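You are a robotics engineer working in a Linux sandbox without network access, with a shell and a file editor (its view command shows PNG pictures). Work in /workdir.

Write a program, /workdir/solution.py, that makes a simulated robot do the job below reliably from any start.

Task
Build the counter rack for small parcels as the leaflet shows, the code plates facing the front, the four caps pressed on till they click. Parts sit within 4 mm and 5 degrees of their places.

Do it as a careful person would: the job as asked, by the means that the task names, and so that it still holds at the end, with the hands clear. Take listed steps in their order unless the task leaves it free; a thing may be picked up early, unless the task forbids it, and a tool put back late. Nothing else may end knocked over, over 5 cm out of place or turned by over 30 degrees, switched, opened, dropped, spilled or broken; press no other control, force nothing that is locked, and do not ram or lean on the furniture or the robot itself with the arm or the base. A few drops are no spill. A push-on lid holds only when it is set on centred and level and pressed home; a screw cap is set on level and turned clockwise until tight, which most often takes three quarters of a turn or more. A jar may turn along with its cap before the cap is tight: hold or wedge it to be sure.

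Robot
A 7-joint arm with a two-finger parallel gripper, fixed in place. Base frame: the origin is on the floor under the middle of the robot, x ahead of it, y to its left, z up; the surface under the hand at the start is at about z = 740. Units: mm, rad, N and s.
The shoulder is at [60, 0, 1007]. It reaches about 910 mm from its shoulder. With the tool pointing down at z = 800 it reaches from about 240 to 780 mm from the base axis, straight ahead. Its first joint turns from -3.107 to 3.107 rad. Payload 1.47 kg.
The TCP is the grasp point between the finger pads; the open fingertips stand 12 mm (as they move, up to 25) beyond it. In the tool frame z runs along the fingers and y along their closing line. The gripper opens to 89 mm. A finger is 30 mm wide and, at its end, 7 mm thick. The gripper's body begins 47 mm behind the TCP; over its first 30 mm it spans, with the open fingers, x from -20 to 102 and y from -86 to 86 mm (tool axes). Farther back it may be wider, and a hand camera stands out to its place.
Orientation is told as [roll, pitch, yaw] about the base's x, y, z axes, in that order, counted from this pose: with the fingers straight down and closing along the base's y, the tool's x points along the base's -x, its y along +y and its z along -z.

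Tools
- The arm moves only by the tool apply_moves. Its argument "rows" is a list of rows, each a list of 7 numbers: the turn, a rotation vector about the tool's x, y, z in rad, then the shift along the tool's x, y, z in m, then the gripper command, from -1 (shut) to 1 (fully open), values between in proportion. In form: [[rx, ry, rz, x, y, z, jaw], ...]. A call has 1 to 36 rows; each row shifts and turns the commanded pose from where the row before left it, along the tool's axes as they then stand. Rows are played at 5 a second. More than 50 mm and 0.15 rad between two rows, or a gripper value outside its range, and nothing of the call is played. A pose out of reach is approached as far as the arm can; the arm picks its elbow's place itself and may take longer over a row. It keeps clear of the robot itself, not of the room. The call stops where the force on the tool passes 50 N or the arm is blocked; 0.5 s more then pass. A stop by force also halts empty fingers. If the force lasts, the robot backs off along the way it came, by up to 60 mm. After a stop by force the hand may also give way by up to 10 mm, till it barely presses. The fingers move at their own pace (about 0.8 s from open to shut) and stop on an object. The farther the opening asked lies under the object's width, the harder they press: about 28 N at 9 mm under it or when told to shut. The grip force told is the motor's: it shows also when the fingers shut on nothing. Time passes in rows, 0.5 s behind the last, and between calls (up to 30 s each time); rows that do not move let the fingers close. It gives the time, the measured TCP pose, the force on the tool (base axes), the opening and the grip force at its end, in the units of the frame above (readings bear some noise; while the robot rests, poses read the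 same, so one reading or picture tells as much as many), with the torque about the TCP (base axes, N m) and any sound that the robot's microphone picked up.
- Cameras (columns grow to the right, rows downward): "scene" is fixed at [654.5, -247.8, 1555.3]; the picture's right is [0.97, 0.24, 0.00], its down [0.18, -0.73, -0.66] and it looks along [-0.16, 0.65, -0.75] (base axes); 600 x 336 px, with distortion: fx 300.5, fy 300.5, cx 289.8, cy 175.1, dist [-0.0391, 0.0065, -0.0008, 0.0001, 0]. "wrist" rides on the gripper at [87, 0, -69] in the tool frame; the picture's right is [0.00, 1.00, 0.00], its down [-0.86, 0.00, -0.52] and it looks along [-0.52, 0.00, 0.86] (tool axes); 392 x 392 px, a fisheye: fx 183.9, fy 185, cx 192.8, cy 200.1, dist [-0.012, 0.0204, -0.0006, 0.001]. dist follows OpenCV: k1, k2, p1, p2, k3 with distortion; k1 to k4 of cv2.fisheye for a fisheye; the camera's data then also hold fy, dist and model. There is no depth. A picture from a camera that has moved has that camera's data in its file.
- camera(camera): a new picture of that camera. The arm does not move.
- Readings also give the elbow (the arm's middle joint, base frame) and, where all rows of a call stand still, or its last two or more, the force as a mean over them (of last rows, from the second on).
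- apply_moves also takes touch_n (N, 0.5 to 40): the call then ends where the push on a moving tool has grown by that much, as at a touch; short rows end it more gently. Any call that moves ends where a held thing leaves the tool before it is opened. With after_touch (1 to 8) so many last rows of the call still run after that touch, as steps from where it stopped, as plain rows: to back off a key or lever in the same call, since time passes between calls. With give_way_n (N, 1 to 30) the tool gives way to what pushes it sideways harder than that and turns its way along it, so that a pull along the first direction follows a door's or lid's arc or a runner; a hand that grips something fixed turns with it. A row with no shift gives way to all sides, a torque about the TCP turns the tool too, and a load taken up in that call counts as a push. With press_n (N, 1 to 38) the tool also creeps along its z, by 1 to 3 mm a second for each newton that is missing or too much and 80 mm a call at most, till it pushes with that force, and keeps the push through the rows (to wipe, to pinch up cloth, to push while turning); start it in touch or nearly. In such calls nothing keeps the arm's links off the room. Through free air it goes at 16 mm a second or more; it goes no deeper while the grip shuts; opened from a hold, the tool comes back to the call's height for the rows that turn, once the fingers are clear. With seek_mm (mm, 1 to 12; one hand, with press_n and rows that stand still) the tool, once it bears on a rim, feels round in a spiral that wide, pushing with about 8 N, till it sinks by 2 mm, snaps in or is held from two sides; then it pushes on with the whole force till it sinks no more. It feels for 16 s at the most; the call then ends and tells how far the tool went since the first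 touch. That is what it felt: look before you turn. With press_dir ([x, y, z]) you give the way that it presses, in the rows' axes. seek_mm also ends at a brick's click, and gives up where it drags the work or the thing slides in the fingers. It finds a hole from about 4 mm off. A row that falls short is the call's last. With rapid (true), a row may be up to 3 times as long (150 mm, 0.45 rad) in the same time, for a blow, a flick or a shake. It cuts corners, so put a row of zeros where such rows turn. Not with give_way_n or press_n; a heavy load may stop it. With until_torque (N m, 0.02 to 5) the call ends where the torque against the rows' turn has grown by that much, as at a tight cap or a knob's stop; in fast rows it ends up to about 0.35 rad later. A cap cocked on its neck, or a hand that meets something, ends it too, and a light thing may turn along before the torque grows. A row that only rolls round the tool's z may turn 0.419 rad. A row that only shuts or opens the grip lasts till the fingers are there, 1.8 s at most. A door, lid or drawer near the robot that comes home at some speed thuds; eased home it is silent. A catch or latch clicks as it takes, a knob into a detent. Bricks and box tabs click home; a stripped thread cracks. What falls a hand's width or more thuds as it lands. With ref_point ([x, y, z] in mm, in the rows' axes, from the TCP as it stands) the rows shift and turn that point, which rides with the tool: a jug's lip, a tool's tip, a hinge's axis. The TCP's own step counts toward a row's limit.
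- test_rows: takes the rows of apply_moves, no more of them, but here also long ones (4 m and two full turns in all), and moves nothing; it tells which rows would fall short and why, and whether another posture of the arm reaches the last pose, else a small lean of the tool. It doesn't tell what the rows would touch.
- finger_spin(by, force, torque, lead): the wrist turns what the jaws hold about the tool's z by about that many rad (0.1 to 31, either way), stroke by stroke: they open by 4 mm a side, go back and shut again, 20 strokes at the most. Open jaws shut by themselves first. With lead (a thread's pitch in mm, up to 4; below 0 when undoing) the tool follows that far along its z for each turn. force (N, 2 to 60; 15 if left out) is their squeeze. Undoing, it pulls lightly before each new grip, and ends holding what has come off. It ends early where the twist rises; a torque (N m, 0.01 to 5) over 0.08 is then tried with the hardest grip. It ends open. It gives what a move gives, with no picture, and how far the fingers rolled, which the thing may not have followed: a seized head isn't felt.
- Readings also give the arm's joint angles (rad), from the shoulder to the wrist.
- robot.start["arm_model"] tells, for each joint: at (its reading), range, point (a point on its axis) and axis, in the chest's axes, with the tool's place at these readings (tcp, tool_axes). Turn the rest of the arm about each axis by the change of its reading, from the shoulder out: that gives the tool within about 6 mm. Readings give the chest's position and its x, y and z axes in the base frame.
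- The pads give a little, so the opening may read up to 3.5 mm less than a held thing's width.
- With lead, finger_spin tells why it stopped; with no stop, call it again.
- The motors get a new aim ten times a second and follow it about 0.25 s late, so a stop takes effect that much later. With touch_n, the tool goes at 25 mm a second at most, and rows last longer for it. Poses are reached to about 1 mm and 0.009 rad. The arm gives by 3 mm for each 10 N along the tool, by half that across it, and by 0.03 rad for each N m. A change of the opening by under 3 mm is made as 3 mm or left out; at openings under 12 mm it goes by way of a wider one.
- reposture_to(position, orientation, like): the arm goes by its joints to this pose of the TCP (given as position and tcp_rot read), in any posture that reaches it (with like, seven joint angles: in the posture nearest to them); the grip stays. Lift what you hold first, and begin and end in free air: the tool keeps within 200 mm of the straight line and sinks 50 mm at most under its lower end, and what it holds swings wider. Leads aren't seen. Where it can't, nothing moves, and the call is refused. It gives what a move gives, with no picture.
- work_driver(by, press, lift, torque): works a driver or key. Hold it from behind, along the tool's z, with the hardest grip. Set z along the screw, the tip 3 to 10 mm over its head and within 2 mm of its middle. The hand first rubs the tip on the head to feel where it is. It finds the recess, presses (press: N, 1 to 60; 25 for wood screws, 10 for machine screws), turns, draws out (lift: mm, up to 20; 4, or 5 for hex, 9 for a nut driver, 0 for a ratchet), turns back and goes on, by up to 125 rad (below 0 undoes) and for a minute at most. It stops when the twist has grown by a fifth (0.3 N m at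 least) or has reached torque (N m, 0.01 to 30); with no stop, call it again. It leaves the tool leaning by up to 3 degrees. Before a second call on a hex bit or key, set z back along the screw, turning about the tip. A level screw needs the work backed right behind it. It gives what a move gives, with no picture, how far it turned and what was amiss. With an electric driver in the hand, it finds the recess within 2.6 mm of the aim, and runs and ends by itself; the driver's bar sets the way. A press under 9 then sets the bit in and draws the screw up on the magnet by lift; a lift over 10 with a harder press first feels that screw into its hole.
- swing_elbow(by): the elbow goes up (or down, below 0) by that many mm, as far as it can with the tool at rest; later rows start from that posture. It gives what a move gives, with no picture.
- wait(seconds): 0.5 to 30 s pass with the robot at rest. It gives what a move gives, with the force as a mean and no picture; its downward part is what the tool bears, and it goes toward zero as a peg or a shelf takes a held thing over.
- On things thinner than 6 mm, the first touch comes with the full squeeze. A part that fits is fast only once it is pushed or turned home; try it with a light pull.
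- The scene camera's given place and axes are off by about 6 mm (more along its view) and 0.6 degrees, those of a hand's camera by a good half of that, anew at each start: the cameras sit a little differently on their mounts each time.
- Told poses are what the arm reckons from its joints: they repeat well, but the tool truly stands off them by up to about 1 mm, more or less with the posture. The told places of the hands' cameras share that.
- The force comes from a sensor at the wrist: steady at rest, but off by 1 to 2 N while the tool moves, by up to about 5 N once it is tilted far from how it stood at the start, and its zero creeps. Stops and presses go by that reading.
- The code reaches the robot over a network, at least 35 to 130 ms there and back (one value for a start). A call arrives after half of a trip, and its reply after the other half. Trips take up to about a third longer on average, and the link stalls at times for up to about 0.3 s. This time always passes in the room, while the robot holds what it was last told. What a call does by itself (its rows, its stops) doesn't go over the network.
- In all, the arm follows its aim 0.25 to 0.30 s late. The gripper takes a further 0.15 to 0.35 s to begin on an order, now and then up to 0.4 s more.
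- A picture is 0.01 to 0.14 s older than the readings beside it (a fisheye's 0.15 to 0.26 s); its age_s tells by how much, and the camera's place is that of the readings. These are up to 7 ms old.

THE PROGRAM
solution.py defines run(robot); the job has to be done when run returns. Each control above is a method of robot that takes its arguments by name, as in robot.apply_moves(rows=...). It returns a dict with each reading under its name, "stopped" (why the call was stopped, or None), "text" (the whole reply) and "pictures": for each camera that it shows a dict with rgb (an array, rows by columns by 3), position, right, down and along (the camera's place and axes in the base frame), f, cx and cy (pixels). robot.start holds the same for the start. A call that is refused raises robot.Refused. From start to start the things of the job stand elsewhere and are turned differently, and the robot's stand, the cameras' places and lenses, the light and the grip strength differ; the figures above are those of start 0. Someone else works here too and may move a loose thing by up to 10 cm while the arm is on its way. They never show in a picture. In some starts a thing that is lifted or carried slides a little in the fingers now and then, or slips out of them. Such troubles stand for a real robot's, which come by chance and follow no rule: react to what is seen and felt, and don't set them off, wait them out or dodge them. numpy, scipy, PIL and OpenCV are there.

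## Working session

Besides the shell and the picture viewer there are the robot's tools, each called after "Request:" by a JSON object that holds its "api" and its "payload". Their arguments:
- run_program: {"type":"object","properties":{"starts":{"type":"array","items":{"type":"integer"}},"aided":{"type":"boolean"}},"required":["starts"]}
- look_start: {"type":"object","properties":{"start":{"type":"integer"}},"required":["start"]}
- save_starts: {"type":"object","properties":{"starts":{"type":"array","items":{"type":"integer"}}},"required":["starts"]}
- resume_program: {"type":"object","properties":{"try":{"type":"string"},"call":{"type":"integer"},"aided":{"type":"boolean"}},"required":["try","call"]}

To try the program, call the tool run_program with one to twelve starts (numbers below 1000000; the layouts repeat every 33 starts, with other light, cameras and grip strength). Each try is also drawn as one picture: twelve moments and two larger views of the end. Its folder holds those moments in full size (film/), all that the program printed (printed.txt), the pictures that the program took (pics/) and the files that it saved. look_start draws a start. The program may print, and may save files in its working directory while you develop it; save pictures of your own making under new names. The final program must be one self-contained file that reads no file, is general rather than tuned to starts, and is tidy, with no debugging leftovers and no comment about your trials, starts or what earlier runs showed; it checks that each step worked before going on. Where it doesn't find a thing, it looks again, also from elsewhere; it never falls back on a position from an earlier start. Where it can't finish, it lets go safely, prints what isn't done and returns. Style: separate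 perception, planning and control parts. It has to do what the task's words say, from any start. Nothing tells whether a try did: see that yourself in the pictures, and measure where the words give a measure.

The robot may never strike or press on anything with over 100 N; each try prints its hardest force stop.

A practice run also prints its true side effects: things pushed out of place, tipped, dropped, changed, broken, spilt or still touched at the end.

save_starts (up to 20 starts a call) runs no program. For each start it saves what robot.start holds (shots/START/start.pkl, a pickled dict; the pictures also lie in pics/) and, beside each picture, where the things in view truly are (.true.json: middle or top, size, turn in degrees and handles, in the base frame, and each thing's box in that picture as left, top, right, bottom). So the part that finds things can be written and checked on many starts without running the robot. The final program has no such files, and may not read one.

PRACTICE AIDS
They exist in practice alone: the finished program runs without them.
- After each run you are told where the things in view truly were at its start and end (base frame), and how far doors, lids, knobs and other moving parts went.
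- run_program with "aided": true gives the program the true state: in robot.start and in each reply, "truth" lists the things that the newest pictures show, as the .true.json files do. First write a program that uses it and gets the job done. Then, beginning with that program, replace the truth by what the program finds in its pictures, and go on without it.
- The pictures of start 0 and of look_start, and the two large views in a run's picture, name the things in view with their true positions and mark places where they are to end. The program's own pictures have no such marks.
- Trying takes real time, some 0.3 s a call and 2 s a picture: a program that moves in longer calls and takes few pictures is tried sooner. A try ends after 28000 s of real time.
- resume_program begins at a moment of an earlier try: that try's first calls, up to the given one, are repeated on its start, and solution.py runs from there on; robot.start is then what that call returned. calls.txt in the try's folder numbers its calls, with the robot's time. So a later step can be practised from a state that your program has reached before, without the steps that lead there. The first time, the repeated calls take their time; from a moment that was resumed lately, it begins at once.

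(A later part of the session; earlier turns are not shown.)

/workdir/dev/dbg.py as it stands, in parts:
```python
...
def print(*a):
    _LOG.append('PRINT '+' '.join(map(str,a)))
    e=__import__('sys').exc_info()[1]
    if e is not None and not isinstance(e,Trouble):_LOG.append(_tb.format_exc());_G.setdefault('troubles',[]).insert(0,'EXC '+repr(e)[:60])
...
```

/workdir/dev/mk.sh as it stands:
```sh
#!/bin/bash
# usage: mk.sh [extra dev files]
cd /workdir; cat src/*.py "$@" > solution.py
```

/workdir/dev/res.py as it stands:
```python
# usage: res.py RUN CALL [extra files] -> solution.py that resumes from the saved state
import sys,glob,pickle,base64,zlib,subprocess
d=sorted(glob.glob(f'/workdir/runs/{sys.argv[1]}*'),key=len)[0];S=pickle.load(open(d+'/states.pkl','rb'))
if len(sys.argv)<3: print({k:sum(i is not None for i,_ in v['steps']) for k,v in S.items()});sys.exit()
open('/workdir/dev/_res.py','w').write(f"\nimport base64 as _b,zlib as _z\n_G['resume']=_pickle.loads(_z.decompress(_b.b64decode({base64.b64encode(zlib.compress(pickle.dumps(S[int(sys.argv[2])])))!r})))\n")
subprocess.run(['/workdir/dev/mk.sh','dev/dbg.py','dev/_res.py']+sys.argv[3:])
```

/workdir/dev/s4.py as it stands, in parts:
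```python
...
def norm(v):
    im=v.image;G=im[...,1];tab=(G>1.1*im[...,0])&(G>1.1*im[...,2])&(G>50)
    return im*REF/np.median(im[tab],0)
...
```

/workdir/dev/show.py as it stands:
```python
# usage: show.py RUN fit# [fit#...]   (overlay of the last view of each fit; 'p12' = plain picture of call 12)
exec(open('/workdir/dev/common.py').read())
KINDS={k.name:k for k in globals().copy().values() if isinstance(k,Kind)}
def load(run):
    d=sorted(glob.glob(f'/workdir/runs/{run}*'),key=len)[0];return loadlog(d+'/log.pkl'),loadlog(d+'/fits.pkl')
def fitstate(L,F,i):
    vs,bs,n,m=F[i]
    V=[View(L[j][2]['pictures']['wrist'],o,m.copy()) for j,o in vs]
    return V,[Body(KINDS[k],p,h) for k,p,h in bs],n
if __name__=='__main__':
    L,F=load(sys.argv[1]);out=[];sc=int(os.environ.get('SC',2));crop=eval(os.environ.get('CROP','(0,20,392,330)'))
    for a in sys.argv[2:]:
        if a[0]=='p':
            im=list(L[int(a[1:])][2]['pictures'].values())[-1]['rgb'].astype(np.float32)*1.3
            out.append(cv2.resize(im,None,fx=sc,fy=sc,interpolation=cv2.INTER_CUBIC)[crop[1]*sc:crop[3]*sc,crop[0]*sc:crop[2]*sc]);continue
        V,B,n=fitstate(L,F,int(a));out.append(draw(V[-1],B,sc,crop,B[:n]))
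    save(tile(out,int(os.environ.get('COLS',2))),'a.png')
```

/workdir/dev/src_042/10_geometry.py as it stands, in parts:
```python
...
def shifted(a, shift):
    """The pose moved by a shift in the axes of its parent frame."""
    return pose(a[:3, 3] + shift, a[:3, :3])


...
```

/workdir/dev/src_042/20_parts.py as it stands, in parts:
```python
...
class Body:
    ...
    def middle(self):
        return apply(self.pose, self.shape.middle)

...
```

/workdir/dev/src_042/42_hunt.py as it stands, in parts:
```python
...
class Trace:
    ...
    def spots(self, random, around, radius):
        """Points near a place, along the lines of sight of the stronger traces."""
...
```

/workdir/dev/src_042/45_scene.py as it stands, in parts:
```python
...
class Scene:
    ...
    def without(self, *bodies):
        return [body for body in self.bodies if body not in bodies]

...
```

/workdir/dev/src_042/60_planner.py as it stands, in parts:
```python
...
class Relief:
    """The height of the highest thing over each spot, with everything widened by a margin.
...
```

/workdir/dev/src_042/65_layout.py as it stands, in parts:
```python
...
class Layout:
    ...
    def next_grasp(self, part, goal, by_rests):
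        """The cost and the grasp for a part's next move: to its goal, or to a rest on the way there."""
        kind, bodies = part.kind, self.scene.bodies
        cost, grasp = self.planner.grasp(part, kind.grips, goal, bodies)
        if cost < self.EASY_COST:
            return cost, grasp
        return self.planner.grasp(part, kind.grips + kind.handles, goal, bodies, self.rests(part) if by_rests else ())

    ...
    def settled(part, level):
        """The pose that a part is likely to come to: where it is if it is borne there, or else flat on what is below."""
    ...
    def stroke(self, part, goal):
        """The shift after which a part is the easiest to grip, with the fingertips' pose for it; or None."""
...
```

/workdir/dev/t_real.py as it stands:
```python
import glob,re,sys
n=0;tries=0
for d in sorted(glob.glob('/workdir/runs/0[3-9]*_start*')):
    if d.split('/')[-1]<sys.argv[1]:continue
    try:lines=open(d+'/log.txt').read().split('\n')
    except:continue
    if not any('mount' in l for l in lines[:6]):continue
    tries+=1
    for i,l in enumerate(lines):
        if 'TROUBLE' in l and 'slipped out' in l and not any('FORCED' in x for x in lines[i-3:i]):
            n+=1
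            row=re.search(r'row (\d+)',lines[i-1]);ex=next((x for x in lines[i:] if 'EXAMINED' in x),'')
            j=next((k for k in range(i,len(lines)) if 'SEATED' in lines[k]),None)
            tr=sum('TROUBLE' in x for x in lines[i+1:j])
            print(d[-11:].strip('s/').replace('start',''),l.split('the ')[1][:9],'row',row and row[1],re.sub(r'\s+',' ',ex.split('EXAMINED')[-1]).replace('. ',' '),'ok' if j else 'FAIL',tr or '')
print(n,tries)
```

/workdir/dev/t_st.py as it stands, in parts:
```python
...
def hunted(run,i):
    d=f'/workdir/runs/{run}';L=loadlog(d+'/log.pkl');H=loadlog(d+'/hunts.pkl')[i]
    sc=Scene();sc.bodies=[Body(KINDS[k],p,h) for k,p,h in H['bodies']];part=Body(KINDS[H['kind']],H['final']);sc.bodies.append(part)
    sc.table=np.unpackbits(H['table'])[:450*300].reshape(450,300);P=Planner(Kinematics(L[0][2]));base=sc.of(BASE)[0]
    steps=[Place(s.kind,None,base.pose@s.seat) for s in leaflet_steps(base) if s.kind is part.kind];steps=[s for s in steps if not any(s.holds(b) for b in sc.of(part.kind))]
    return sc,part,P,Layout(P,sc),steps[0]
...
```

View /workdir/runs/047_start45/film/11_1580s.png

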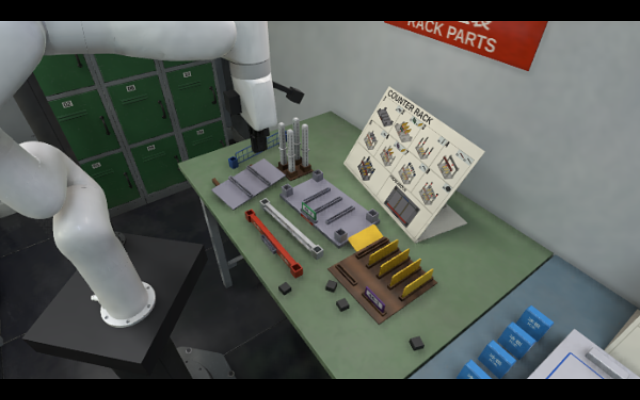

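```bash
cd /workdir && cat dev/t_st.py; python dev/res.py 047_start45; for r in 17 30; do echo == $r; grep -v "fit#\|follow\|hunt#\|flips\|PRINT\|SURVEY\|ELBOW\|TOOK\|LOWER" runs/047_start$r/log.txt | cut -c1-150 | awk '/FORCED DROP/{n=0} {a[n++]=$0} END{for(i=0;i<n&&i<26;i++)print a[i]}'; done
```

```text
exec(open('/workdir/dev/show.py').read().split("if __name__")[0])
def hunted(run,i):
    d=f'/workdir/runs/{run}';L=loadlog(d+'/log.pkl');H=loadlog(d+'/hunts.pkl')[i]
    sc=Scene();sc.bodies=[Body(KINDS[k],p,h) for k,p,h in H['bodies']];part=Body(KINDS[H['kind']],H['final']);sc.bodies.append(part)
    sc.table=np.unpackbits(H['table'])[:450*300].reshape(450,300);P=Planner(Kinematics(L[0][2]));base=sc.of(BASE)[0]
    steps=[Place(s.kind,None,base.pose@s.seat) for s in leaflet_steps(base) if s.kind is part.kind];steps=[s for s in steps if not any(s.holds(b) for b in sc.of(part.kind))]
    return sc,part,P,Layout(P,sc),steps[0]
if __name__=='__main__':
  for a in sys.argv[1:]:
    r,i=a.split(':');sc,part,P,lay,step=hunted(r,int(i));t=time.time()
    c=lay.next_grasp(part,step,True)[0];t1=time.time();s=lay.stroke(part,step)
    print(a,part.kind.name,part.middle.round(),'len',unit(part.length).round(1),'now %.1f'%c,'%.0fs %.0fs'%(t1-t,time.time()-t1),s and (s[0].round(),'drag' if s[2] else 'push',(s[1][:3,3]+s[1][:3,2]*25).round(),s[1][:3,2].round(1)))
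    if s:
        part.pose=shifted(part.pose,s[0]);print('   then',lay.next_grasp(part,step,True)[0])
{38: 1, 50: 1, 85: 1, 109: 1, 133: 1, 158: 1, 182: 1, 207: 1, 231: 1, 255: 1, 280: 1, 304: 1, 329: 1, 354: 1, 378: 1, 402: 1, 426: 1, 450: 1, 475: 1, 476: 1}
== 17
[554  1296] FORCED DROP cap [393.9 301.3 998.9]
[556  1306] TROUBLE the cap slipped out of the fingers
[575  1348]   EXAMINED 0.44 [484. 369. 762.] up[0.7 0.7 0.3]
[584  1377] TROUBLE a cap was not found
[603  1432]   EXAMINED 0.50 [442. 413. 768.] up[ 0.4  0.7 -0.6]
[613  1461] TROUBLE a cap was not found
[632  1517]   EXAMINED 0.35 [325. 453. 761.] up[-0.1  0.6 -0.8]
[650  1576]   EXAMINED 0.50 [475. 377. 763.] up[-0.7 -0.5  0.6]
[659  1605]   EXAMINED 0.21 [778. 614. 748.] up[0.1 0.  1. ]
[659  1605] TROUBLE the cap cannot be gripped where it is
[663  1646] POSTURE True [ 1.3 -0.1  0.   1.8  0.   1.4 -0. ] None
[681  1688]   EXAMINED 0.29 [479. 370. 760.] up[0.6 0.8 0.1]
[690  1717]   EXAMINED 0.44 [454. 407. 793.] up[-0.6 -0.7  0.4]
[699  1745] TROUBLE a cap was not found
[719  1800]   EXAMINED 0.46 [482. 383. 828.] up[0.7 0.7 0.3]
[738  1858]   EXAMINED 0.48 [470. 384. 765.] up[-0.7 -0.5  0.5]
[738  1858] TROUBLE a cap was not found
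[757  1912]   EXAMINED 0.60 [443. 412. 767.] up[-0.5 -0.7  0.4]
[766  1943]   EXAMINED 0.23 [327. 455. 762.] up[ 0.6 -0.8 -0.2]
[775  1970] TROUBLE the cap cannot be gripped where it is
[794  2046]   EXAMINED 0.42 [470. 382. 764.] up[-0.8 -0.5 -0.4]
[812  2106]   EXAMINED 0.55 [443. 412. 767.] up[-0.4 -0.7  0.5]
[812  2106] TROUBLE the cap cannot be gripped where it is
[831  2183]   EXAMINED 0.24 [333. 455. 767.] up[ 0.1 -0.6  0.8]
[850  2244]   EXAMINED 0.56 [433. 421. 767.] up[-0.4 -0.8  0.5]
[850  2244] TROUBLE the cap cannot be gripped where it is
== 30
[401   902] FORCED DROP divider [ 433.7  434.6 1035.6]
[403   914] TROUBLE the divider slipped out of the fingers
[422   954]   EXAMINED 1.40 [481. 422. 874.] up[-0.8  0.5  0.3]
[424   977] GRASP divider at [ 1.6 28.  23. ] out [ 1. -0. -0.] w 46 tilt -10 slant 20 depth 1.9 open 52 -> table[262. 430. 742.] up[-1.  0.  0.]
[431   989] TROUBLE the divider did not come between the fingers
[450  1033]   EXAMINED 1.40 [480. 422. 874.] up[-0.8  0.5  0.3]
[455  1076] SLIDE divider [-30.7 -51.6   0. ] drag slant 0
[455  1076] TROUBLE the divider had to be slid
[474  1119]   EXAMINED 1.44 [472. 404. 872.] up[-0.8  0.5  0.3]
[480  1164] SLIDE divider [-33.7 -49.6   0. ] push slant 20
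[480  1164] TROUBLE the divider had to be slid
[500  1207]   EXAMINED 1.42 [467. 402. 874.] up[-0.8  0.5  0.3]
[502  1230] GRASP divider at [ 1.6 42.  23. ] out [ 1. -0. -0.] w 46 tilt 10 slant 20 depth 1.9 open 52 -> table[286. 366. 742.] up[-1.  0.  0.]
[509  1242] TROUBLE the divider did not come between the fingers
[528  1284]   EXAMINED 1.47 [473. 403. 872.] up[-0.8  0.5  0.2]
[533  1326] SLIDE divider [ -1.5 -40.    0. ] drag slant 0
[533  1326] TROUBLE the divider had to be slid
[552  1366]   EXAMINED 1.47 [474. 402. 872.] up[-0.8  0.5  0.2]
[557  1408] SLIDE divider [14.8 13.4  0. ] push slant 0
[557  1408] TROUBLE the divider had to be slid
[576  1449]   EXAMINED 1.49 [486. 408. 866.] up[-0.8  0.6  0. ]
[582  1494] SLIDE divider [-21.4 -56.    0. ] drag slant 0
[582  1494] TROUBLE the divider had to be slid
[601  1537]   EXAMINED 1.48 [483. 397. 866.] up[-0.8  0.6  0. ]
[606  1583] SLIDE divider [-70.3 -97.2   0. ] drag slant 0
[606  1583] TROUBLE the divider had to be slid
```

```bash
cd /workdir && python dev/t_real.py 025 | cut -c1-110
```

```text
030_11 post slip row 25  1.03 [628 417 762.] up[ 0.9 0.4 -0.2] ok 
030_11 rear beam row 6  1.05 [381 280 757.] up[-0.6 -0.6 0.6] ok 5
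030_11 cap slipp row 9  1.09 [584 198 756.] up[0.4 0.9 0 ] ok 
030_5 front bea row 11  1.07 [383 312 752.] up[ 0 0 -1.] ok 
031_21 divider s row 5  1.21 [561 277 773.] up[ 0 -0.2 1 ] ok 
031_21 front bea row 4  0.95 [220 237 755.] up[-0.7 -0.7 0.1] ok 3
031_21 front bea row 6  1.28 [259 334 753.] up[ 0 -0 1.] ok 
034_29 divider s row 6  1.23 [660 268 758.] up[ 0.1 -1 -0 ] ok 
034_29 rear beam row 15  1.38 [ 92 587 754.] up[ 0 -0 1.] ok 
034_29 purple co row 34  1.09 [521 -1 743.] up[-0.5 -0.9 0 ] ok 
034_29 cap slipp row 15  0.86 [646 246 762.] up[0.7 0.3 0.6] FAIL 11
034_31 front bea row 3  1.28 [379 233 753.] up[-0 0 1.] ok 
035_3 shelf pan row 3  FAIL 
035_32 divider s row 8  1.39 [447 337 762.] up[-0.9 0.5 -0.1] ok 1
035_32 divider s row 5  1.50 [471 191 743.] up[-0.7 -0.7 0 ] ok 1
035_4 rear beam row 27  1.15 [483 321 807.] up[-0.6 -0.6 -0.6] ok 
035_6 divider s row 15  1.48 [642 61 742.] up[ 0.3 -1 -0 ] ok 1
035_6 purple co row 13  1.27 [567 264 753.] up[-0.7 0.6 0.3] ok 
036_45 divider s row 14  1.39 [505 402 764.] up[ 0.7 -0.6 -0.2] FAIL 9
036_46 cap slipp row 14  1.16 [505 260 747.] up[ 0.1 -0.1 1 ] ok 
036_49 divider s row 13  1.31 [512 303 764.] up[ 0.6 -0.8 -0.2] ok 2
036_51 green cod row 16  1.22 [447 188 742.] up[-0.6 -0.8 -0 ] ok 1
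036_51 wire back row 12  1.15 [427 593 766.] up[ 0 -0 1.] ok 
036_51 cap slipp row 10  1.31 [503 45 747.] up[ 0 0 -1.] ok 
40_100 post slip row 9  0.89 [427 504 782.] up[ 0.2 -0.9 0.4] ok 
40_144 divider s row 5  1.24 [630 272 768.] up[ 0.1 -0.1 1 ] ok 
40_144 wire back row 4  1.20 [177 699 752.] up[-0.8 0.6 -0 ] ok 
041_51 post slip row 15  0.92 [614 190 782.] up[ 0.8 -0.5 -0.4] ok 1
041_51 post slip row 3  1.23 [133 472 751.] up[ 0.9 0.5 -0 ] ok 
041_51 purple co row 33  1.48 [ 661 -154 742.] up[ 0.7 0.7 -0 ] ok 
041_9 wire back row 6  1.24 [242 620 752.] up[-0.7 0.7 -0 ] ok 5
041_9 wire back row None  0.40 [248 541 774.] up[-0.1 -0.1 1 ] ok 3
041_9 cap slipp row None  0.61 [413 343 767.] up[-0.2 0 -1 ] FAIL 14
42_202 divider s row 12  1.48 [479 373 765.] up[-0.7 0.6 -0.3] ok 3
42_202 post slip row 11  0.56 [325 403 843.] up[-0 0 1.] ok 
42_210 divider s row 10  1.38 [596 326 758.] up[0.1 1 0.1] ok 1
42_210 divider s row 5  1.40 [584 321 759.] up[ 0.4 0.9 -0 ] ok 
047_13 cap slipp row 10  1.18 [499 188 747.] up[-0 0 1.] ok 
047_17 divider s row 13  1.45 [422 381 766.] up[-0.6 0.7 -0.4] ok 2
047_17 divider s row 10  1.32 [613 252 759.] up[-0.9 0.4 0 ] ok 1
047_22 post slip row 4  1.08 [457 213 775.] up[-0.4 -0.8 -0.3] ok 
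047_45 divider s row 9  1.39 [606 316 751.] up[-0.7 0.6 0.4] FAIL 16
047_9 front bea row 11  1.38 [403 285 754.] up[-0.7 -0.7 0 ] ok 
047_9 purple co row 3  1.14 [674 67 763.] up[0 0 1.] ok 
44 73
```

```bash
cd /workdir && python - <<'E'
import sys
sys.path.insert(0,'/workdir/dev'); from ed import sub
sub('65','''        """Costs, jams and level shifts for a part: the cost falls as the part gets into the open and into easy reach."""''',
'''        """Costs, jams and level shifts for a part: it is to get into the open, into easy reach and off old spots."""''')
sub('65','''                    yield hemmed + 25 * jam + remote + 2 * vain + distance / 500, jam, way * distance''',
'''                    back = any(np.linalg.norm(part.middle + way * distance - at) < 15 for at, _ in self.strokes)
                    yield hemmed + 25 * jam + remote + 2 * vain + back + distance / 500, jam, way * distance''')
E
dev/mk.sh; grep -n "hunt#.* r [0-9]* \|EXAMINED" runs/047_start45/log.txt | cut -c1-60 | head -30 | tail -26 | grep -B1 EXAM | grep hunt | tr '\n' ' '
cat > dev/t_c.py <<'E'
exec(open('/workdir/dev/t_st.py').read().split("if __name__=='__main__'")[0].replace('''exec(open('/workdir/dev/show.py').read().split("if __name__")[0])''','''exec(open('/workdir/dev/show.py').read().split("if __"+"name__")[0])'''))
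r,i=sys.argv[1].split(':');sc,part,P,lay,step=hunted(r,int(i))
for k in range(9):
    c=lay.next_grasp(part,step,True)[0]
    print(k,part.middle.round(),'cost',c,flush=True)
    if np.isfinite(c):break
    s=lay.stroke(part,step)
    if not s:break
    lay.strokes.append((part.middle,s[0]));print('   ',s[0].round(),'drag' if s[2] else 'push')
    part.pose=shifted(part.pose,s[0]*(1-5/np.linalg.norm(s[0])))
    part.pose=lay.settled(part,Relief(sc.without(part),0))
E
timeout 550 python dev/t_c.py 047_start45:3
```

```text
47:[103   247]   hunt#3 divider r 75 1.39 [606. 316. 751.] u 57:[127   334]   hunt#5 divider r 75 1.43 [616. 327. 751.] u 67:[151   419]   hunt#7 divider r 75 1.44 [627. 338. 750.] u 78:[176   505]   hunt#9 divider r 75 1.42 [638. 349. 750.] u 88:[200   591]   hunt#11 divider r 75 1.41 [648. 360. 750.]  99:[225   678]   hunt#13 divider r 75 1.40 [643. 355. 750.]  109:[249   763]   hunt#15 divider r 75 1.41 [636. 348. 751.] 119:[273   850]   hunt#17 divider r 75 1.44 [630. 342. 750.] 130:[298   936]   hunt#19 divider r 75 1.45 [626. 337. 751.] 0 [606. 316. 751.] cost inf
    [13. 15.  0.] push
1 [616. 328. 751.] cost inf
    [13. 15.  0.] push
2 [625. 339. 751.] cost inf
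    [13. 15.  0.] push
3 [635. 350. 751.] cost inf
    [13. 15.  0.] push
4 [645. 362. 751.] cost inf
    [18. -9.  0.] drag
5 [659. 355. 742.] cost inf
    [ 11. -17.   0.] drag
6 [667. 343. 742.] cost 20.049646838354505
```

```bash
cd /workdir && dev/mk.sh && python dev/lint.py | tail -2; dev/mk.sh dev/dbg.py; cp -r src dev/src_048
```

```text
unused local candidates score
long []
```

Request:
{"api": "run_program", "payload": {"starts": [212,213,214,215,216,217,218,219,220,221,222]}}

```text
start 212: the program ran to its end; ended at 744 s after 375 calls; force stops 0; side effects: none; picture: runs/048_start212/film.png
truly, at the start (base frame, mm): rack base middle [471.0, 425.0, 762.0], turned -47.0 degrees; rack post middle [343.0, 644.0, 833.0], turned -45.0 degrees; rack post middle [380.0, 607.0, 833.0], turned -45.0 degrees; rack post middle [303.0, 605.0, 833.0], turned -45.0 degrees; rack post middle [340.0, 568.0, 833.0], turned -45.0 degrees; front beam middle [260.0, 306.0, 753.0], turned -54.0 degrees; rear beam middle [418.0, 255.0, 753.0], turned 131.0 degrees; shelf panel middle [178.0, 525.0, 764.0], turned 45.0 degrees; wire back middle [152.0, 677.0, 766.0], turned 62.0 degrees; shelf divider middle [628.0, 277.0, 768.0], turned -45.0 degrees; shelf divider middle [656.0, 249.0, 768.0], turned -45.0 degrees; shelf divider middle [684.0, 221.0, 768.0], turned -45.0 degrees; shelf divider middle [713.0, 192.0, 768.0], turned -45.0 degrees; shelf divider middle [741.0, 164.0, 768.0], turned -45.0 degrees; code plate middle [566.0, 176.0, 763.0], turned -45.0 degrees; code plate middle [640.0, 103.0, 763.0], turned -45.0 degrees
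truly, at the end (base frame, mm): rack base middle [471.0, 425.0, 762.0], turned -47.0 degrees; rack post middle [602.0, 376.0, 843.0], turned -47.0 degrees; rack post middle [431.0, 558.0, 843.0], turned -46.0 degrees; rack post middle [512.0, 291.0, 843.0], turned -47.0 degrees; rack post middle [341.0, 473.0, 843.0], turned -46.0 degrees; front beam middle [425.0, 380.0, 853.0], turned -47.0 degrees; rear beam middle [516.0, 467.0, 853.0], turned 133.0 degrees; shelf panel middle [471.0, 425.0, 865.0], turned -46.0 degrees; wire back middle [516.0, 468.0, 892.0], turned 133.0 degrees; shelf divider middle [510.0, 384.0, 779.0], turned -47.0 degrees; shelf divider middle [445.0, 453.0, 887.0], turned -46.0 degrees; shelf divider middle [497.0, 398.0, 887.0], turned -47.0 degrees; code plate middle [418.0, 373.0, 774.0], turned -47.0 degrees; code plate middle [418.0, 373.0, 861.0], turned -47.0 degrees; post cap middle [512.0, 291.0, 928.0], turned -46.0 degrees; post cap middle [341.0, 473.0, 928.0], turned -46.0 degrees
seated 19 calls 376 cpu 123 troubles ['slid divider 6*1']

start 213: the program ran to its end; ended at 737 s after 378 calls; force stops 0; side effects: none; picture: runs/048_start213/film.png
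truly, at the start (base frame, mm): rack base middle [496.0, 336.0, 762.0], turned -54.0 degrees; rack post middle [343.0, 573.0, 833.0], turned -45.0 degrees; rack post middle [380.0, 537.0, 833.0], turned -45.0 degrees; rack post middle [303.0, 534.0, 833.0], turned -45.0 degrees; rack post middle [340.0, 497.0, 833.0], turned -45.0 degrees; front beam middle [317.0, 165.0, 753.0], turned -39.0 degrees; rear beam middle [345.0, 254.0, 753.0], turned 125.0 degrees; shelf panel middle [178.0, 454.0, 764.0], turned 45.0 degrees; wire back middle [236.0, 680.0, 766.0], turned 47.0 degrees; shelf divider middle [628.0, 206.0, 768.0], turned -45.0 degrees; shelf divider middle [656.0, 178.0, 768.0], turned -45.0 degrees; shelf divider middle [684.0, 150.0, 768.0], turned -45.0 degrees; shelf divider middle [713.0, 122.0, 768.0], turned -45.0 degrees; shelf divider middle [741.0, 93.0, 768.0], turned -45.0 degrees; code plate middle [566.0, 105.0, 763.0], turned -45.0 degrees; code plate middle [640.0, 32.0, 763.0], turned -45.0 degrees
truly, at the end (base frame, mm): rack base middle [496.0, 336.0, 762.0], turned -54.0 degrees; rack post middle [619.0, 271.0, 843.0], turned -54.0 degrees; rack post middle [472.0, 473.0, 843.0], turned -53.0 degrees; rack post middle [519.0, 198.0, 843.0], turned -54.0 degrees; rack post middle [371.0, 400.0, 843.0], turned -54.0 degrees; front beam middle [444.0, 298.0, 853.0], turned -54.0 degrees; rear beam middle [545.0, 372.0, 853.0], turned 126.0 degrees; shelf panel middle [495.0, 336.0, 865.0], turned -53.0 degrees; wire back middle [546.0, 373.0, 892.0], turned 126.0 degrees; shelf divider middle [496.0, 336.0, 779.0], turned -54.0 degrees; shelf divider middle [528.0, 290.0, 779.0], turned -53.0 degrees; shelf divider middle [472.0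, 367.0, 887.0], turned -53.0 degrees; shelf divider middle [518.0, 305.0, 887.0], turned -53.0 degrees; code plate middle [436.0, 292.0, 774.0], turned -54.0 degrees; code plate middle [436.0, 292.0, 861.0], turned -54.0 degrees; post cap middle [371.0, 400.0, 928.0], turned -144.0 degrees
seated 19 calls 379 cpu 116 troubles []

start 214: the program ran to its end; ended at 978 s after 485 calls; force stops 0; side effects: none; picture: runs/048_start214/film.png
truly, at the start (base frame, mm): rack base middle [493.0, 320.0, 762.0], turned -52.0 degrees; rack post middle [343.0, 573.0, 833.0], turned -45.0 degrees; rack post middle [380.0, 537.0, 833.0], turned -45.0 degrees; rack post middle [303.0, 534.0, 833.0], turned -45.0 degrees; rack post middle [340.0, 497.0, 833.0], turned -45.0 degrees; front beam middle [251.0, 220.0, 753.0], turned 128.0 degrees; rear beam middle [380.0, 221.0, 753.0], turned 135.0 degrees; shelf panel middle [178.0, 454.0, 764.0], turned 45.0 degrees; wire back middle [142.0, 590.0, 766.0], turned -122.0 degrees; shelf divider middle [628.0, 206.0, 768.0], turned -45.0 degrees; shelf divider middle [656.0, 178.0, 768.0], turned -45.0 degrees; shelf divider middle [684.0, 150.0, 768.0], turned -45.0 degrees; shelf divider middle [713.0, 122.0, 768.0], turned -45.0 degrees; shelf divider middle [741.0, 93.0, 768.0], turned -45.0 degrees; code plate middle [566.0, 105.0, 763.0], turned -45.0 degrees; code plate middle [640.0, 32.0, 763.0], turned -45.0 degrees
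truly, at the end (base frame, mm): rack base middle [493.0, 320.0, 762.0], turned -52.0 degrees; rack post middle [618.0, 259.0, 843.0], turned -52.0 degrees; rack post middle [465.0, 457.0, 843.0], turned -52.0 degrees; rack post middle [521.0, 183.0, 843.0], turned -52.0 degrees; rack post middle [367.0, 381.0, 843.0], turned -52.0 degrees; front beam middle [442.0, 281.0, 853.0], turned -52.0 degrees; rear beam middle [542.0, 358.0, 853.0], turned 128.0 degrees; shelf panel middle [493.0, 320.0, 865.0], turned -52.0 degrees; wire back middle [542.0, 358.0, 892.0], turned -52.0 degrees; shelf divider middle [470.0, 351.0, 887.0], turned -52.0 degrees; shelf divider middle [517.0, 291.0, 887.0], turned -52.0 degrees; code plate middle [434.0, 274.0, 774.0], turned -52.0 degrees; code plate middle [435.0, 275.0, 861.0], turned -52.0 degrees; post cap middle [367.0, 381.0, 928.0], turned 128.0 degrees; post cap middle [465.0, 457.0, 928.0], turned -52.0 degrees; post cap middle [521.0, 183.0, 928.0], turned -52.0 degrees
seated 19 calls 485 cpu 174 troubles ['green code plate slipped out of th*1', 'green code plate did not come betw*1', 'posture*3', 'slid divider 6*1']

start 215: the program ran to its end; ended at 740 s after 385 calls; force stops 0; side effects: none; picture: runs/048_start215/film.png
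truly, at the start (base frame, mm): rack base middle [380.0, 397.0, 762.0], turned -47.0 degrees; rack post middle [272.0, 644.0, 833.0], turned -45.0 degrees; rack post middle [309.0, 607.0, 833.0], turned -45.0 degrees; rack post middle [233.0, 605.0, 833.0], turned -45.0 degrees; rack post middle [269.0, 568.0, 833.0], turned -45.0 degrees; front beam middle [241.0, 284.0, 753.0], turned -49.0 degrees; rear beam middle [302.0, 308.0, 753.0], turned 135.0 degrees; shelf panel middle [107.0, 525.0, 764.0], turned 45.0 degrees; wire back middle [102.0, 675.0, 766.0], turned 39.0 degrees; shelf divider middle [557.0, 277.0, 768.0], turned -45.0 degrees; shelf divider middle [585.0, 249.0, 768.0], turned -45.0 degrees; shelf divider middle [614.0, 221.0, 768.0], turned -45.0 degrees; shelf divider middle [642.0, 192.0, 768.0], turned -45.0 degrees; shelf divider middle [670.0, 164.0, 768.0], turned -45.0 degrees; code plate middle [496.0, 176.0, 763.0], turned -45.0 degrees; code plate middle [569.0, 103.0, 763.0], turned -45.0 degrees
truly, at the end (base frame, mm): rack base middle [380.0, 397.0, 762.0], turned -47.0 degrees; rack post middle [510.0, 347.0, 843.0], turned -47.0 degrees; rack post middle [419.0, 263.0, 843.0], turned -47.0 degrees; rack post middle [340.0, 530.0, 843.0], turned -47.0 degrees; rack post middle [249.0, 446.0, 843.0], turned -47.0 degrees; front beam middle [333.0, 353.0, 853.0], turned -47.0 degrees; rear beam middle [425.0, 438.0, 853.0], turned 133.0 degrees; shelf panel middle [380.0, 396.0, 865.0], turned -47.0 degrees; wire back middle [425.0, 439.0, 892.0], turned 133.0 degrees; shelf divider middle [341.0, 438.0, 779.0], turned -47.0 degrees; shelf divider middle [380.0, 397.0, 779.0], turned -47.0 degrees; shelf divider middle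 [418.0, 356.0, 779.0], turned -47.0 degrees; shelf divider middle [354.0, 424.0, 887.0], turned -47.0 degrees; shelf divider middle [406.0, 369.0, 887.0], turned -47.0 degrees; code plate middle [326.0, 346.0, 774.0], turned -47.0 degrees; code plate middle [326.0, 346.0, 861.0], turned -48.0 degrees
seated 19 calls 386 cpu 123 troubles []

start 216: the program ran to its end; ended at 738 s after 376 calls; force stops 0; side effects: none; picture: runs/048_start216/film.png
truly, at the start (base frame, mm): rack base middle [522.0, 261.0, 762.0], turned -44.0 degrees; rack post middle [414.0, 503.0, 833.0], turned -45.0 degrees; rack post middle [450.0, 466.0, 833.0], turned -45.0 degrees; rack post middle [374.0, 463.0, 833.0], turned -45.0 degrees; rack post middle [411.0, 426.0, 833.0], turned -45.0 degrees; front beam middle [377.0, 117.0, 753.0], turned -49.0 degrees; rear beam middle [435.0, 159.0, 753.0], turned 138.0 degrees; shelf panel middle [249.0, 383.0, 764.0], turned 45.0 degrees; wire back middle [393.0, 647.0, 766.0], turned -127.0 degrees; shelf divider middle [699.0, 136.0, 768.0], turned -45.0 degrees; shelf divider middle [727.0, 107.0, 768.0], turned -45.0 degrees; shelf divider middle [755.0, 79.0, 768.0], turned -45.0 degrees; shelf divider middle [783.0, 51.0, 768.0], turned -45.0 degrees; shelf divider middle [812.0, 23.0, 768.0], turned -45.0 degrees; code plate middle [637.0, 35.0, 763.0], turned -45.0 degrees; code plate middle [711.0, -39.0, 763.0], turned -45.0 degrees
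truly, at the end (base frame, mm): rack base middle [522.0, 261.0, 762.0], turned -44.0 degrees; rack post middle [655.0, 219.0, 843.0], turned -44.0 degrees; rack post middle [475.0, 392.0, 843.0], turned -44.0 degrees; rack post middle [569.0, 129.0, 843.0], turned -44.0 degrees; rack post middle [388.0, 303.0, 843.0], turned -44.0 degrees; front beam middle [477.0, 215.0, 853.0], turned -44.0 degrees; rear beam middle [565.0, 305.0, 853.0], turned 136.0 degrees; shelf panel middle [521.0, 261.0, 865.0], turned -44.0 degrees; wire back middle [565.0, 306.0, 892.0], turned 136.0 degrees; shelf divider middle [481.0, 300.0, 779.0], turned -44.0 degrees; shelf divider middle [522.0, 261.0, 779.0], turned -44.0 degrees; shelf divider middle [562.0, 222.0, 779.0], turned -44.0 degrees; shelf divider middle [495.0, 288.0, 887.0], turned -44.0 degrees; shelf divider middle [549.0, 235.0, 887.0], turned -44.0 degrees; code plate middle [471.0, 208.0, 774.0], turned -44.0 degrees; code plate middle [471.0, 208.0, 861.0], turned -44.0 degrees
seated 19 calls 377 cpu 115 troubles []

start 217: the program ran to its end; ended at 1194 s after 523 calls; force stops 0; side effects: none; picture: runs/048_start217/film.png
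truly, at the start (base frame, mm): rack base middle [539.0, -21.0, 762.0], turned -96.0 degrees; rack post middle [598.0, 213.0, 833.0], turned -90.0 degrees; rack post middle [598.0, 161.0, 833.0], turned -90.0 degrees; rack post middle [542.0, 213.0, 833.0], turned -90.0 degrees; rack post middle [542.0, 161.0, 833.0], turned -90.0 degrees; front beam middle [288.0, -19.0, 753.0], turned -89.0 degrees; rear beam middle [361.0, 1.0, 753.0], turned 97.0 degrees; shelf panel middle [397.0, 245.0, 764.0], turned 0.0 degrees; wire back middle [431.0, 397.0, 766.0], turned 178.0 degrees; shelf divider middle [540.0, -248.0, 768.0], turned -90.0 degrees; shelf divider middle [540.0, -288.0, 768.0], turned -90.0 degrees; shelf divider middle [540.0, -328.0, 768.0], turned -90.0 degrees; shelf divider middle [540.0, -368.0, 768.0], turned -90.0 degrees; shelf divider middle [540.0, -408.0, 768.0], turned -90.0 degrees; code plate middle [425.0, -276.0, 763.0], turned -90.0 degrees; code plate middle [425.0, -380.0, 763.0], turned -90.0 degrees
truly, at the end (base frame, mm): rack base middle [539.0, -21.0, 762.0], turned -96.0 degrees; rack post middle [586.0, -152.0, 843.0], turned -96.0 degrees; rack post middle [614.0, 97.0, 843.0], turned -96.0 degrees; rack post middle [463.0, -138.0, 843.0], turned -97.0 degrees; rack post middle [491.0, 111.0, 843.0], turned -96.0 degrees; front beam middle [475.0, -14.0, 853.0], turned -96.0 degrees; rear beam middle [600.0, -28.0, 853.0], turned 84.0 degrees; shelf panel middle [539.0, -21.0, 865.0], turned -96.0 degrees; wire back middle [600.0, -27.0, 892.0], turned -96.0 degrees; shelf divider middle [545.0, 35.0, 779.0], turned -96.0 degrees; shelf divider middle [538.0, -21.0, 779.0], turned -96.0 degrees; shelf divider middle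 [532.0, -76.0, 779.0], turned -96.0 degrees; shelf divider middle [543.0, 17.0, 887.0], turned 84.0 degrees; shelf divider middle [535.0, -58.0, 887.0], turned -96.0 degrees; code plate middle [465.0, -13.0, 774.0], turned -96.0 degrees; code plate middle [465.0, -13.0, 861.0], turned -96.0 degrees
seated 19 calls 524 cpu 503 troubles ['divider slipped out of the fingers*1', 'divider had to be slid*2', 'posture*3', 'divider did not come between the f*1']

start 218: the program ran to its end; ended at 763 s after 380 calls; force stops 0; side effects: none; picture: runs/048_start218/film.png
truly, at the start (base frame, mm): rack base middle [559.0, 324.0, 762.0], turned 139.0 degrees; rack post middle [414.0, 573.0, 833.0], turned -45.0 degrees; rack post middle [450.0, 537.0, 833.0], turned -45.0 degrees; rack post middle [374.0, 534.0, 833.0], turned -45.0 degrees; rack post middle [411.0, 497.0, 833.0], turned -45.0 degrees; front beam middle [359.0, 241.0, 753.0], turned 130.0 degrees; rear beam middle [458.0, 239.0, 753.0], turned 136.0 degrees; shelf panel middle [226.0, 436.0, 764.0], turned -133.0 degrees; wire back middle [357.0, 713.0, 766.0], turned -106.0 degrees; shelf divider middle [699.0, 206.0, 768.0], turned -45.0 degrees; shelf divider middle [727.0, 178.0, 768.0], turned -45.0 degrees; shelf divider middle [755.0, 150.0, 768.0], turned -45.0 degrees; shelf divider middle [783.0, 122.0, 768.0], turned -45.0 degrees; shelf divider middle [812.0, 93.0, 768.0], turned -45.0 degrees; code plate middle [637.0, 105.0, 763.0], turned -45.0 degrees; code plate middle [711.0, 32.0, 763.0], turned -45.0 degrees
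truly, at the end (base frame, mm): rack base middle [559.0, 324.0, 762.0], turned 139.0 degrees; rack post middle [425.0, 360.0, 844.0], turned -41.0 degrees; rack post middle [505.0, 452.0, 843.0], turned -41.0 degrees; rack post middle [614.0, 196.0, 844.0], turned -41.0 degrees; rack post middle [694.0, 289.0, 843.0], turned -41.0 degrees; front beam middle [601.0, 373.0, 853.0], turned 139.0 degrees; rear beam middle [520.0, 278.0, 853.0], turned -41.0 degrees; shelf panel middle [560.0, 325.0, 865.0], turned 139.0 degrees; wire back middle [520.0, 278.0, 892.0], turned -41.0 degrees; shelf divider middle [517.0, 360.0, 779.0], turned -41.0 degrees; shelf divider middle [589.0, 300.0, 887.0], turned -41.0 degrees; shelf divider middle [531.0, 349.0, 887.0], turned -41.0 degrees; code plate middle [608.0, 380.0, 774.0], turned 139.0 degrees; code plate middle [607.0, 380.0, 861.0], turned 139.0 degrees; post cap middle [615.0, 196.0, 929.0], turned -41.0 degrees; post cap middle [505.0, 452.0, 928.0], turned -41.0 degrees
seated 19 calls 381 cpu 126 troubles []

start 219: the program ran to its end; ended at 994 s after 470 calls; force stops 0; side effects: none; picture: runs/048_start219/film.png
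truly, at the start (base frame, mm): rack base middle [416.0, 433.0, 762.0], turned -45.0 degrees; rack post middle [272.0, 644.0, 833.0], turned -45.0 degrees; rack post middle [309.0, 607.0, 833.0], turned -45.0 degrees; rack post middle [233.0, 605.0, 833.0], turned -45.0 degrees; rack post middle [269.0, 568.0, 833.0], turned -45.0 degrees; front beam middle [244.0, 283.0, 753.0], turned 141.0 degrees; rear beam middle [318.0, 322.0, 753.0], turned 132.0 degrees; shelf panel middle [107.0, 525.0, 764.0], turned 45.0 degrees; wire back middle [119.0, 737.0, 766.0], turned 66.0 degrees; shelf divider middle [557.0, 277.0, 768.0], turned -45.0 degrees; shelf divider middle [585.0, 249.0, 768.0], turned -45.0 degrees; shelf divider middle [614.0, 221.0, 768.0], turned -45.0 degrees; shelf divider middle [642.0, 192.0, 768.0], turned -45.0 degrees; shelf divider middle [670.0, 164.0, 768.0], turned -45.0 degrees; code plate middle [496.0, 176.0, 763.0], turned -45.0 degrees; code plate middle [569.0, 103.0, 763.0], turned -45.0 degrees
truly, at the end (base frame, mm): rack base middle [416.0, 433.0, 762.0], turned -45.0 degrees; rack post middle [549.0, 389.0, 843.0], turned -45.0 degrees; rack post middle [461.0, 300.0, 843.0], turned -45.0 degrees; rack post middle [372.0, 565.0, 843.0], turned -45.0 degrees; rack post middle [284.0, 477.0, 843.0], turned -45.0 degrees; front beam middle [371.0, 387.0, 853.0], turned -45.0 degrees; rear beam middle [460.0, 477.0, 853.0], turned 135.0 degrees; shelf panel middle [416.0, 433.0, 865.0], turned -44.0 degrees; wire back middle [460.0, 477.0, 892.0], turned 135.0 degrees; shelf divider middle [456.0, 393.0, 779.0], turned -45.0 degrees; shelf divider middle [390.0, 459.0, 887.0], turned -44.0 degrees; shelf divider middle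 [444.0, 406.0, 887.0], turned 136.0 degrees; code plate middle [364.0, 380.0, 774.0], turned -45.0 degrees; code plate middle [364.0, 380.0, 861.0], turned -45.0 degrees; post cap middle [284.0, 477.0, 928.0], turned -45.0 degrees; post cap middle [372.0, 565.0, 928.0], turned -44.0 degrees
seated 19 calls 471 cpu 279 troubles ['slid post 29*1', 'divider slipped out of the fingers*1', 'divider had to be slid*1', 'posture*1', 'slid wire back 4*1']

start 220: the program ran to its end; ended at 754 s after 391 calls; force stops 0; side effects: none; picture: runs/048_start220/film.png
truly, at the start (base frame, mm): rack base middle [492.0, 403.0, 762.0], turned -56.0 degrees; rack post middle [343.0, 644.0, 833.0], turned -45.0 degrees; rack post middle [380.0, 607.0, 833.0], turned -45.0 degrees; rack post middle [303.0, 605.0, 833.0], turned -45.0 degrees; rack post middle [340.0, 568.0, 833.0], turned -45.0 degrees; front beam middle [326.0, 279.0, 753.0], turned -40.0 degrees; rear beam middle [369.0, 316.0, 753.0], turned 135.0 degrees; shelf panel middle [191.0, 479.0, 763.0], turned 56.0 degrees; wire back middle [180.0, 717.0, 766.0], turned -130.0 degrees; shelf divider middle [628.0, 277.0, 768.0], turned -45.0 degrees; shelf divider middle [656.0, 249.0, 768.0], turned -45.0 degrees; shelf divider middle [684.0, 221.0, 768.0], turned -45.0 degrees; shelf divider middle [713.0, 192.0, 768.0], turned -45.0 degrees; shelf divider middle [741.0, 164.0, 768.0], turned -45.0 degrees; code plate middle [566.0, 176.0, 763.0], turned -45.0 degrees; code plate middle [640.0, 103.0, 763.0], turned -45.0 degrees
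truly, at the end (base frame, mm): rack base middle [492.0, 403.0, 762.0], turned -56.0 degrees; rack post middle [613.0, 334.0, 843.0], turned -56.0 degrees; rack post middle [474.0, 541.0, 843.0], turned -56.0 degrees; rack post middle [510.0, 265.0, 843.0], turned -56.0 degrees; rack post middle [371.0, 473.0, 843.0], turned -56.0 degrees; front beam middle [439.0, 367.0, 853.0], turned -56.0 degrees; rear beam middle [543.0, 438.0, 853.0], turned 124.0 degrees; shelf panel middle [492.0, 404.0, 865.0], turned 124.0 degrees; wire back middle [544.0, 438.0, 892.0], turned -56.0 degrees; shelf divider middle [461.0, 449.0, 779.0], turned -56.0 degrees; shelf divider middle [492.0, 403.0, 779.0], turned -56.0 degrees; shelf divider middle [523.0, 357.0, 779.0], turned -56.0 degrees; shelf divider middle [470.0, 435.0, 887.0], turned -55.0 degrees; shelf divider middle [514.0, 373.0, 887.0], turned -56.0 degrees; code plate middle [431.0, 362.0, 774.0], turned -56.0 degrees; code plate middle [431.0, 362.0, 861.0], turned -56.0 degrees
seated 19 calls 392 cpu 134 troubles []

start 221: the program ran to its end; ended at 1088 s after 501 calls; force stops 0; side effects: none; picture: runs/048_start221/film.png
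truly, at the start (base frame, mm): rack base middle [580.0, 267.0, 762.0], turned -43.0 degrees; rack post middle [414.0, 503.0, 833.0], turned -45.0 degrees; rack post middle [450.0, 466.0, 833.0], turned -45.0 degrees; rack post middle [374.0, 463.0, 833.0], turned -45.0 degrees; rack post middle [411.0, 426.0, 833.0], turned -45.0 degrees; front beam middle [355.0, 194.0, 753.0], turned -46.0 degrees; rear beam middle [435.0, 202.0, 753.0], turned -49.0 degrees; shelf panel middle [249.0, 383.0, 764.0], turned 45.0 degrees; wire back middle [374.0, 662.0, 766.0], turned -151.0 degrees; shelf divider middle [699.0, 136.0, 768.0], turned -45.0 degrees; shelf divider middle [727.0, 107.0, 768.0], turned -45.0 degrees; shelf divider middle [755.0, 79.0, 768.0], turned -45.0 degrees; shelf divider middle [783.0, 51.0, 768.0], turned -45.0 degrees; shelf divider middle [812.0, 23.0, 768.0], turned -45.0 degrees; code plate middle [637.0, 35.0, 763.0], turned -45.0 degrees; code plate middle [711.0, -39.0, 763.0], turned -45.0 degrees
truly, at the end (base frame, mm): rack base middle [580.0, 267.0, 762.0], turned -43.0 degrees; rack post middle [714.0, 228.0, 843.0], turned -43.0 degrees; rack post middle [530.0, 397.0, 843.0], turned -42.0 degrees; rack post middle [631.0, 136.0, 843.0], turned -43.0 degrees; rack post middle [446.0, 306.0, 843.0], turned -43.0 degrees; front beam middle [537.0, 220.0, 853.0], turned -43.0 degrees; rear beam middle [622.0, 312.0, 853.0], turned 137.0 degrees; shelf panel middle [580.0, 266.0, 866.0], turned -43.0 degrees; wire back middle [623.0, 313.0, 892.0], turned 137.0 degrees; shelf divider middle [553.0, 293.0, 887.0], turned -43.0 degrees; shelf divider middle [608.0, 240.0, 887.0], turned -43.0 degrees; code plate middle [530.0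, 213.0, 774.0], turned -42.0 degrees; code plate middle [531.0, 212.0, 861.0], turned -43.0 degrees; post cap middle [631.0, 136.0, 928.0], turned -43.0 degrees; post cap middle [446.0, 306.0, 928.0], turned 47.0 degrees; post cap middle [714.0, 228.0, 928.0], turned -43.0 degrees
seated 19 calls 502 cpu 242 troubles ['slid post 24*1', 'rear beam does not sit where it wa*1', 'front beam slipped out of the fing*1', 'slid wire back 4*1']

start 222: the program ran to its end; ended at 724 s after 381 calls; force stops 0; side effects: none; picture: runs/048_start222/film.png
truly, at the start (base frame, mm): rack base middle [510.0, 356.0, 762.0], turned 130.0 degrees; rack post middle [378.0, 609.0, 833.0], turned -45.0 degrees; rack post middle [415.0, 572.0, 833.0], turned -45.0 degrees; rack post middle [339.0, 569.0, 833.0], turned -45.0 degrees; rack post middle [375.0, 532.0, 833.0], turned -45.0 degrees; front beam middle [307.0, 241.0, 753.0], turned -43.0 degrees; rear beam middle [387.0, 294.0, 753.0], turned 136.0 degrees; shelf panel middle [214.0, 489.0, 764.0], turned 45.0 degrees; wire back middle [143.0, 623.0, 766.0], turned 70.0 degrees; shelf divider middle [663.0, 242.0, 768.0], turned -45.0 degrees; shelf divider middle [692.0, 214.0, 768.0], turned -45.0 degrees; shelf divider middle [720.0, 185.0, 768.0], turned -45.0 degrees; shelf divider middle [748.0, 157.0, 768.0], turned -45.0 degrees; shelf divider middle [776.0, 129.0, 768.0], turned -45.0 degrees; code plate middle [602.0, 141.0, 763.0], turned -45.0 degrees; code plate middle [675.0, 67.0, 763.0], turned -45.0 degrees
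truly, at the end (base frame, mm): rack base middle [510.0, 356.0, 762.0], turned 130.0 degrees; rack post middle [383.0, 412.0, 844.0], turned -50.0 degrees; rack post middle [477.0, 492.0, 843.0], turned -50.0 degrees; rack post middle [544.0, 221.0, 844.0], turned -50.0 degrees; rack post middle [638.0, 300.0, 843.0], turned -50.0 degrees; front beam middle [560.0, 397.0, 853.0], turned 130.0 degrees; rear beam middle [464.0, 317.0, 853.0], turned -50.0 degrees; shelf panel middle [511.0, 356.0, 865.0], turned -50.0 degrees; wire back middle [464.0, 317.0, 892.0], turned 130.0 degrees; shelf divider middle [474.0, 399.0, 779.0], turned -50.0 degrees; shelf divider middle [535.0, 327.0, 887.0], turned -50.0 degrees; shelf divider middle [486.0, 385.0, 887.0], turned -50.0 degrees; code plate middle [567.0, 404.0, 861.0], turned 130.0 degrees; post cap middle [638.0, 300.0, 928.0], turned -50.0 degrees; post cap middle [384.0, 413.0, 929.0], turned 40.0 degrees; post cap middle [545.0, 221.0, 929.0], turned -50.0 degrees
seated 19 calls 382 cpu 120 troubles ['posture*1', 'slid wire back 5*1']
```

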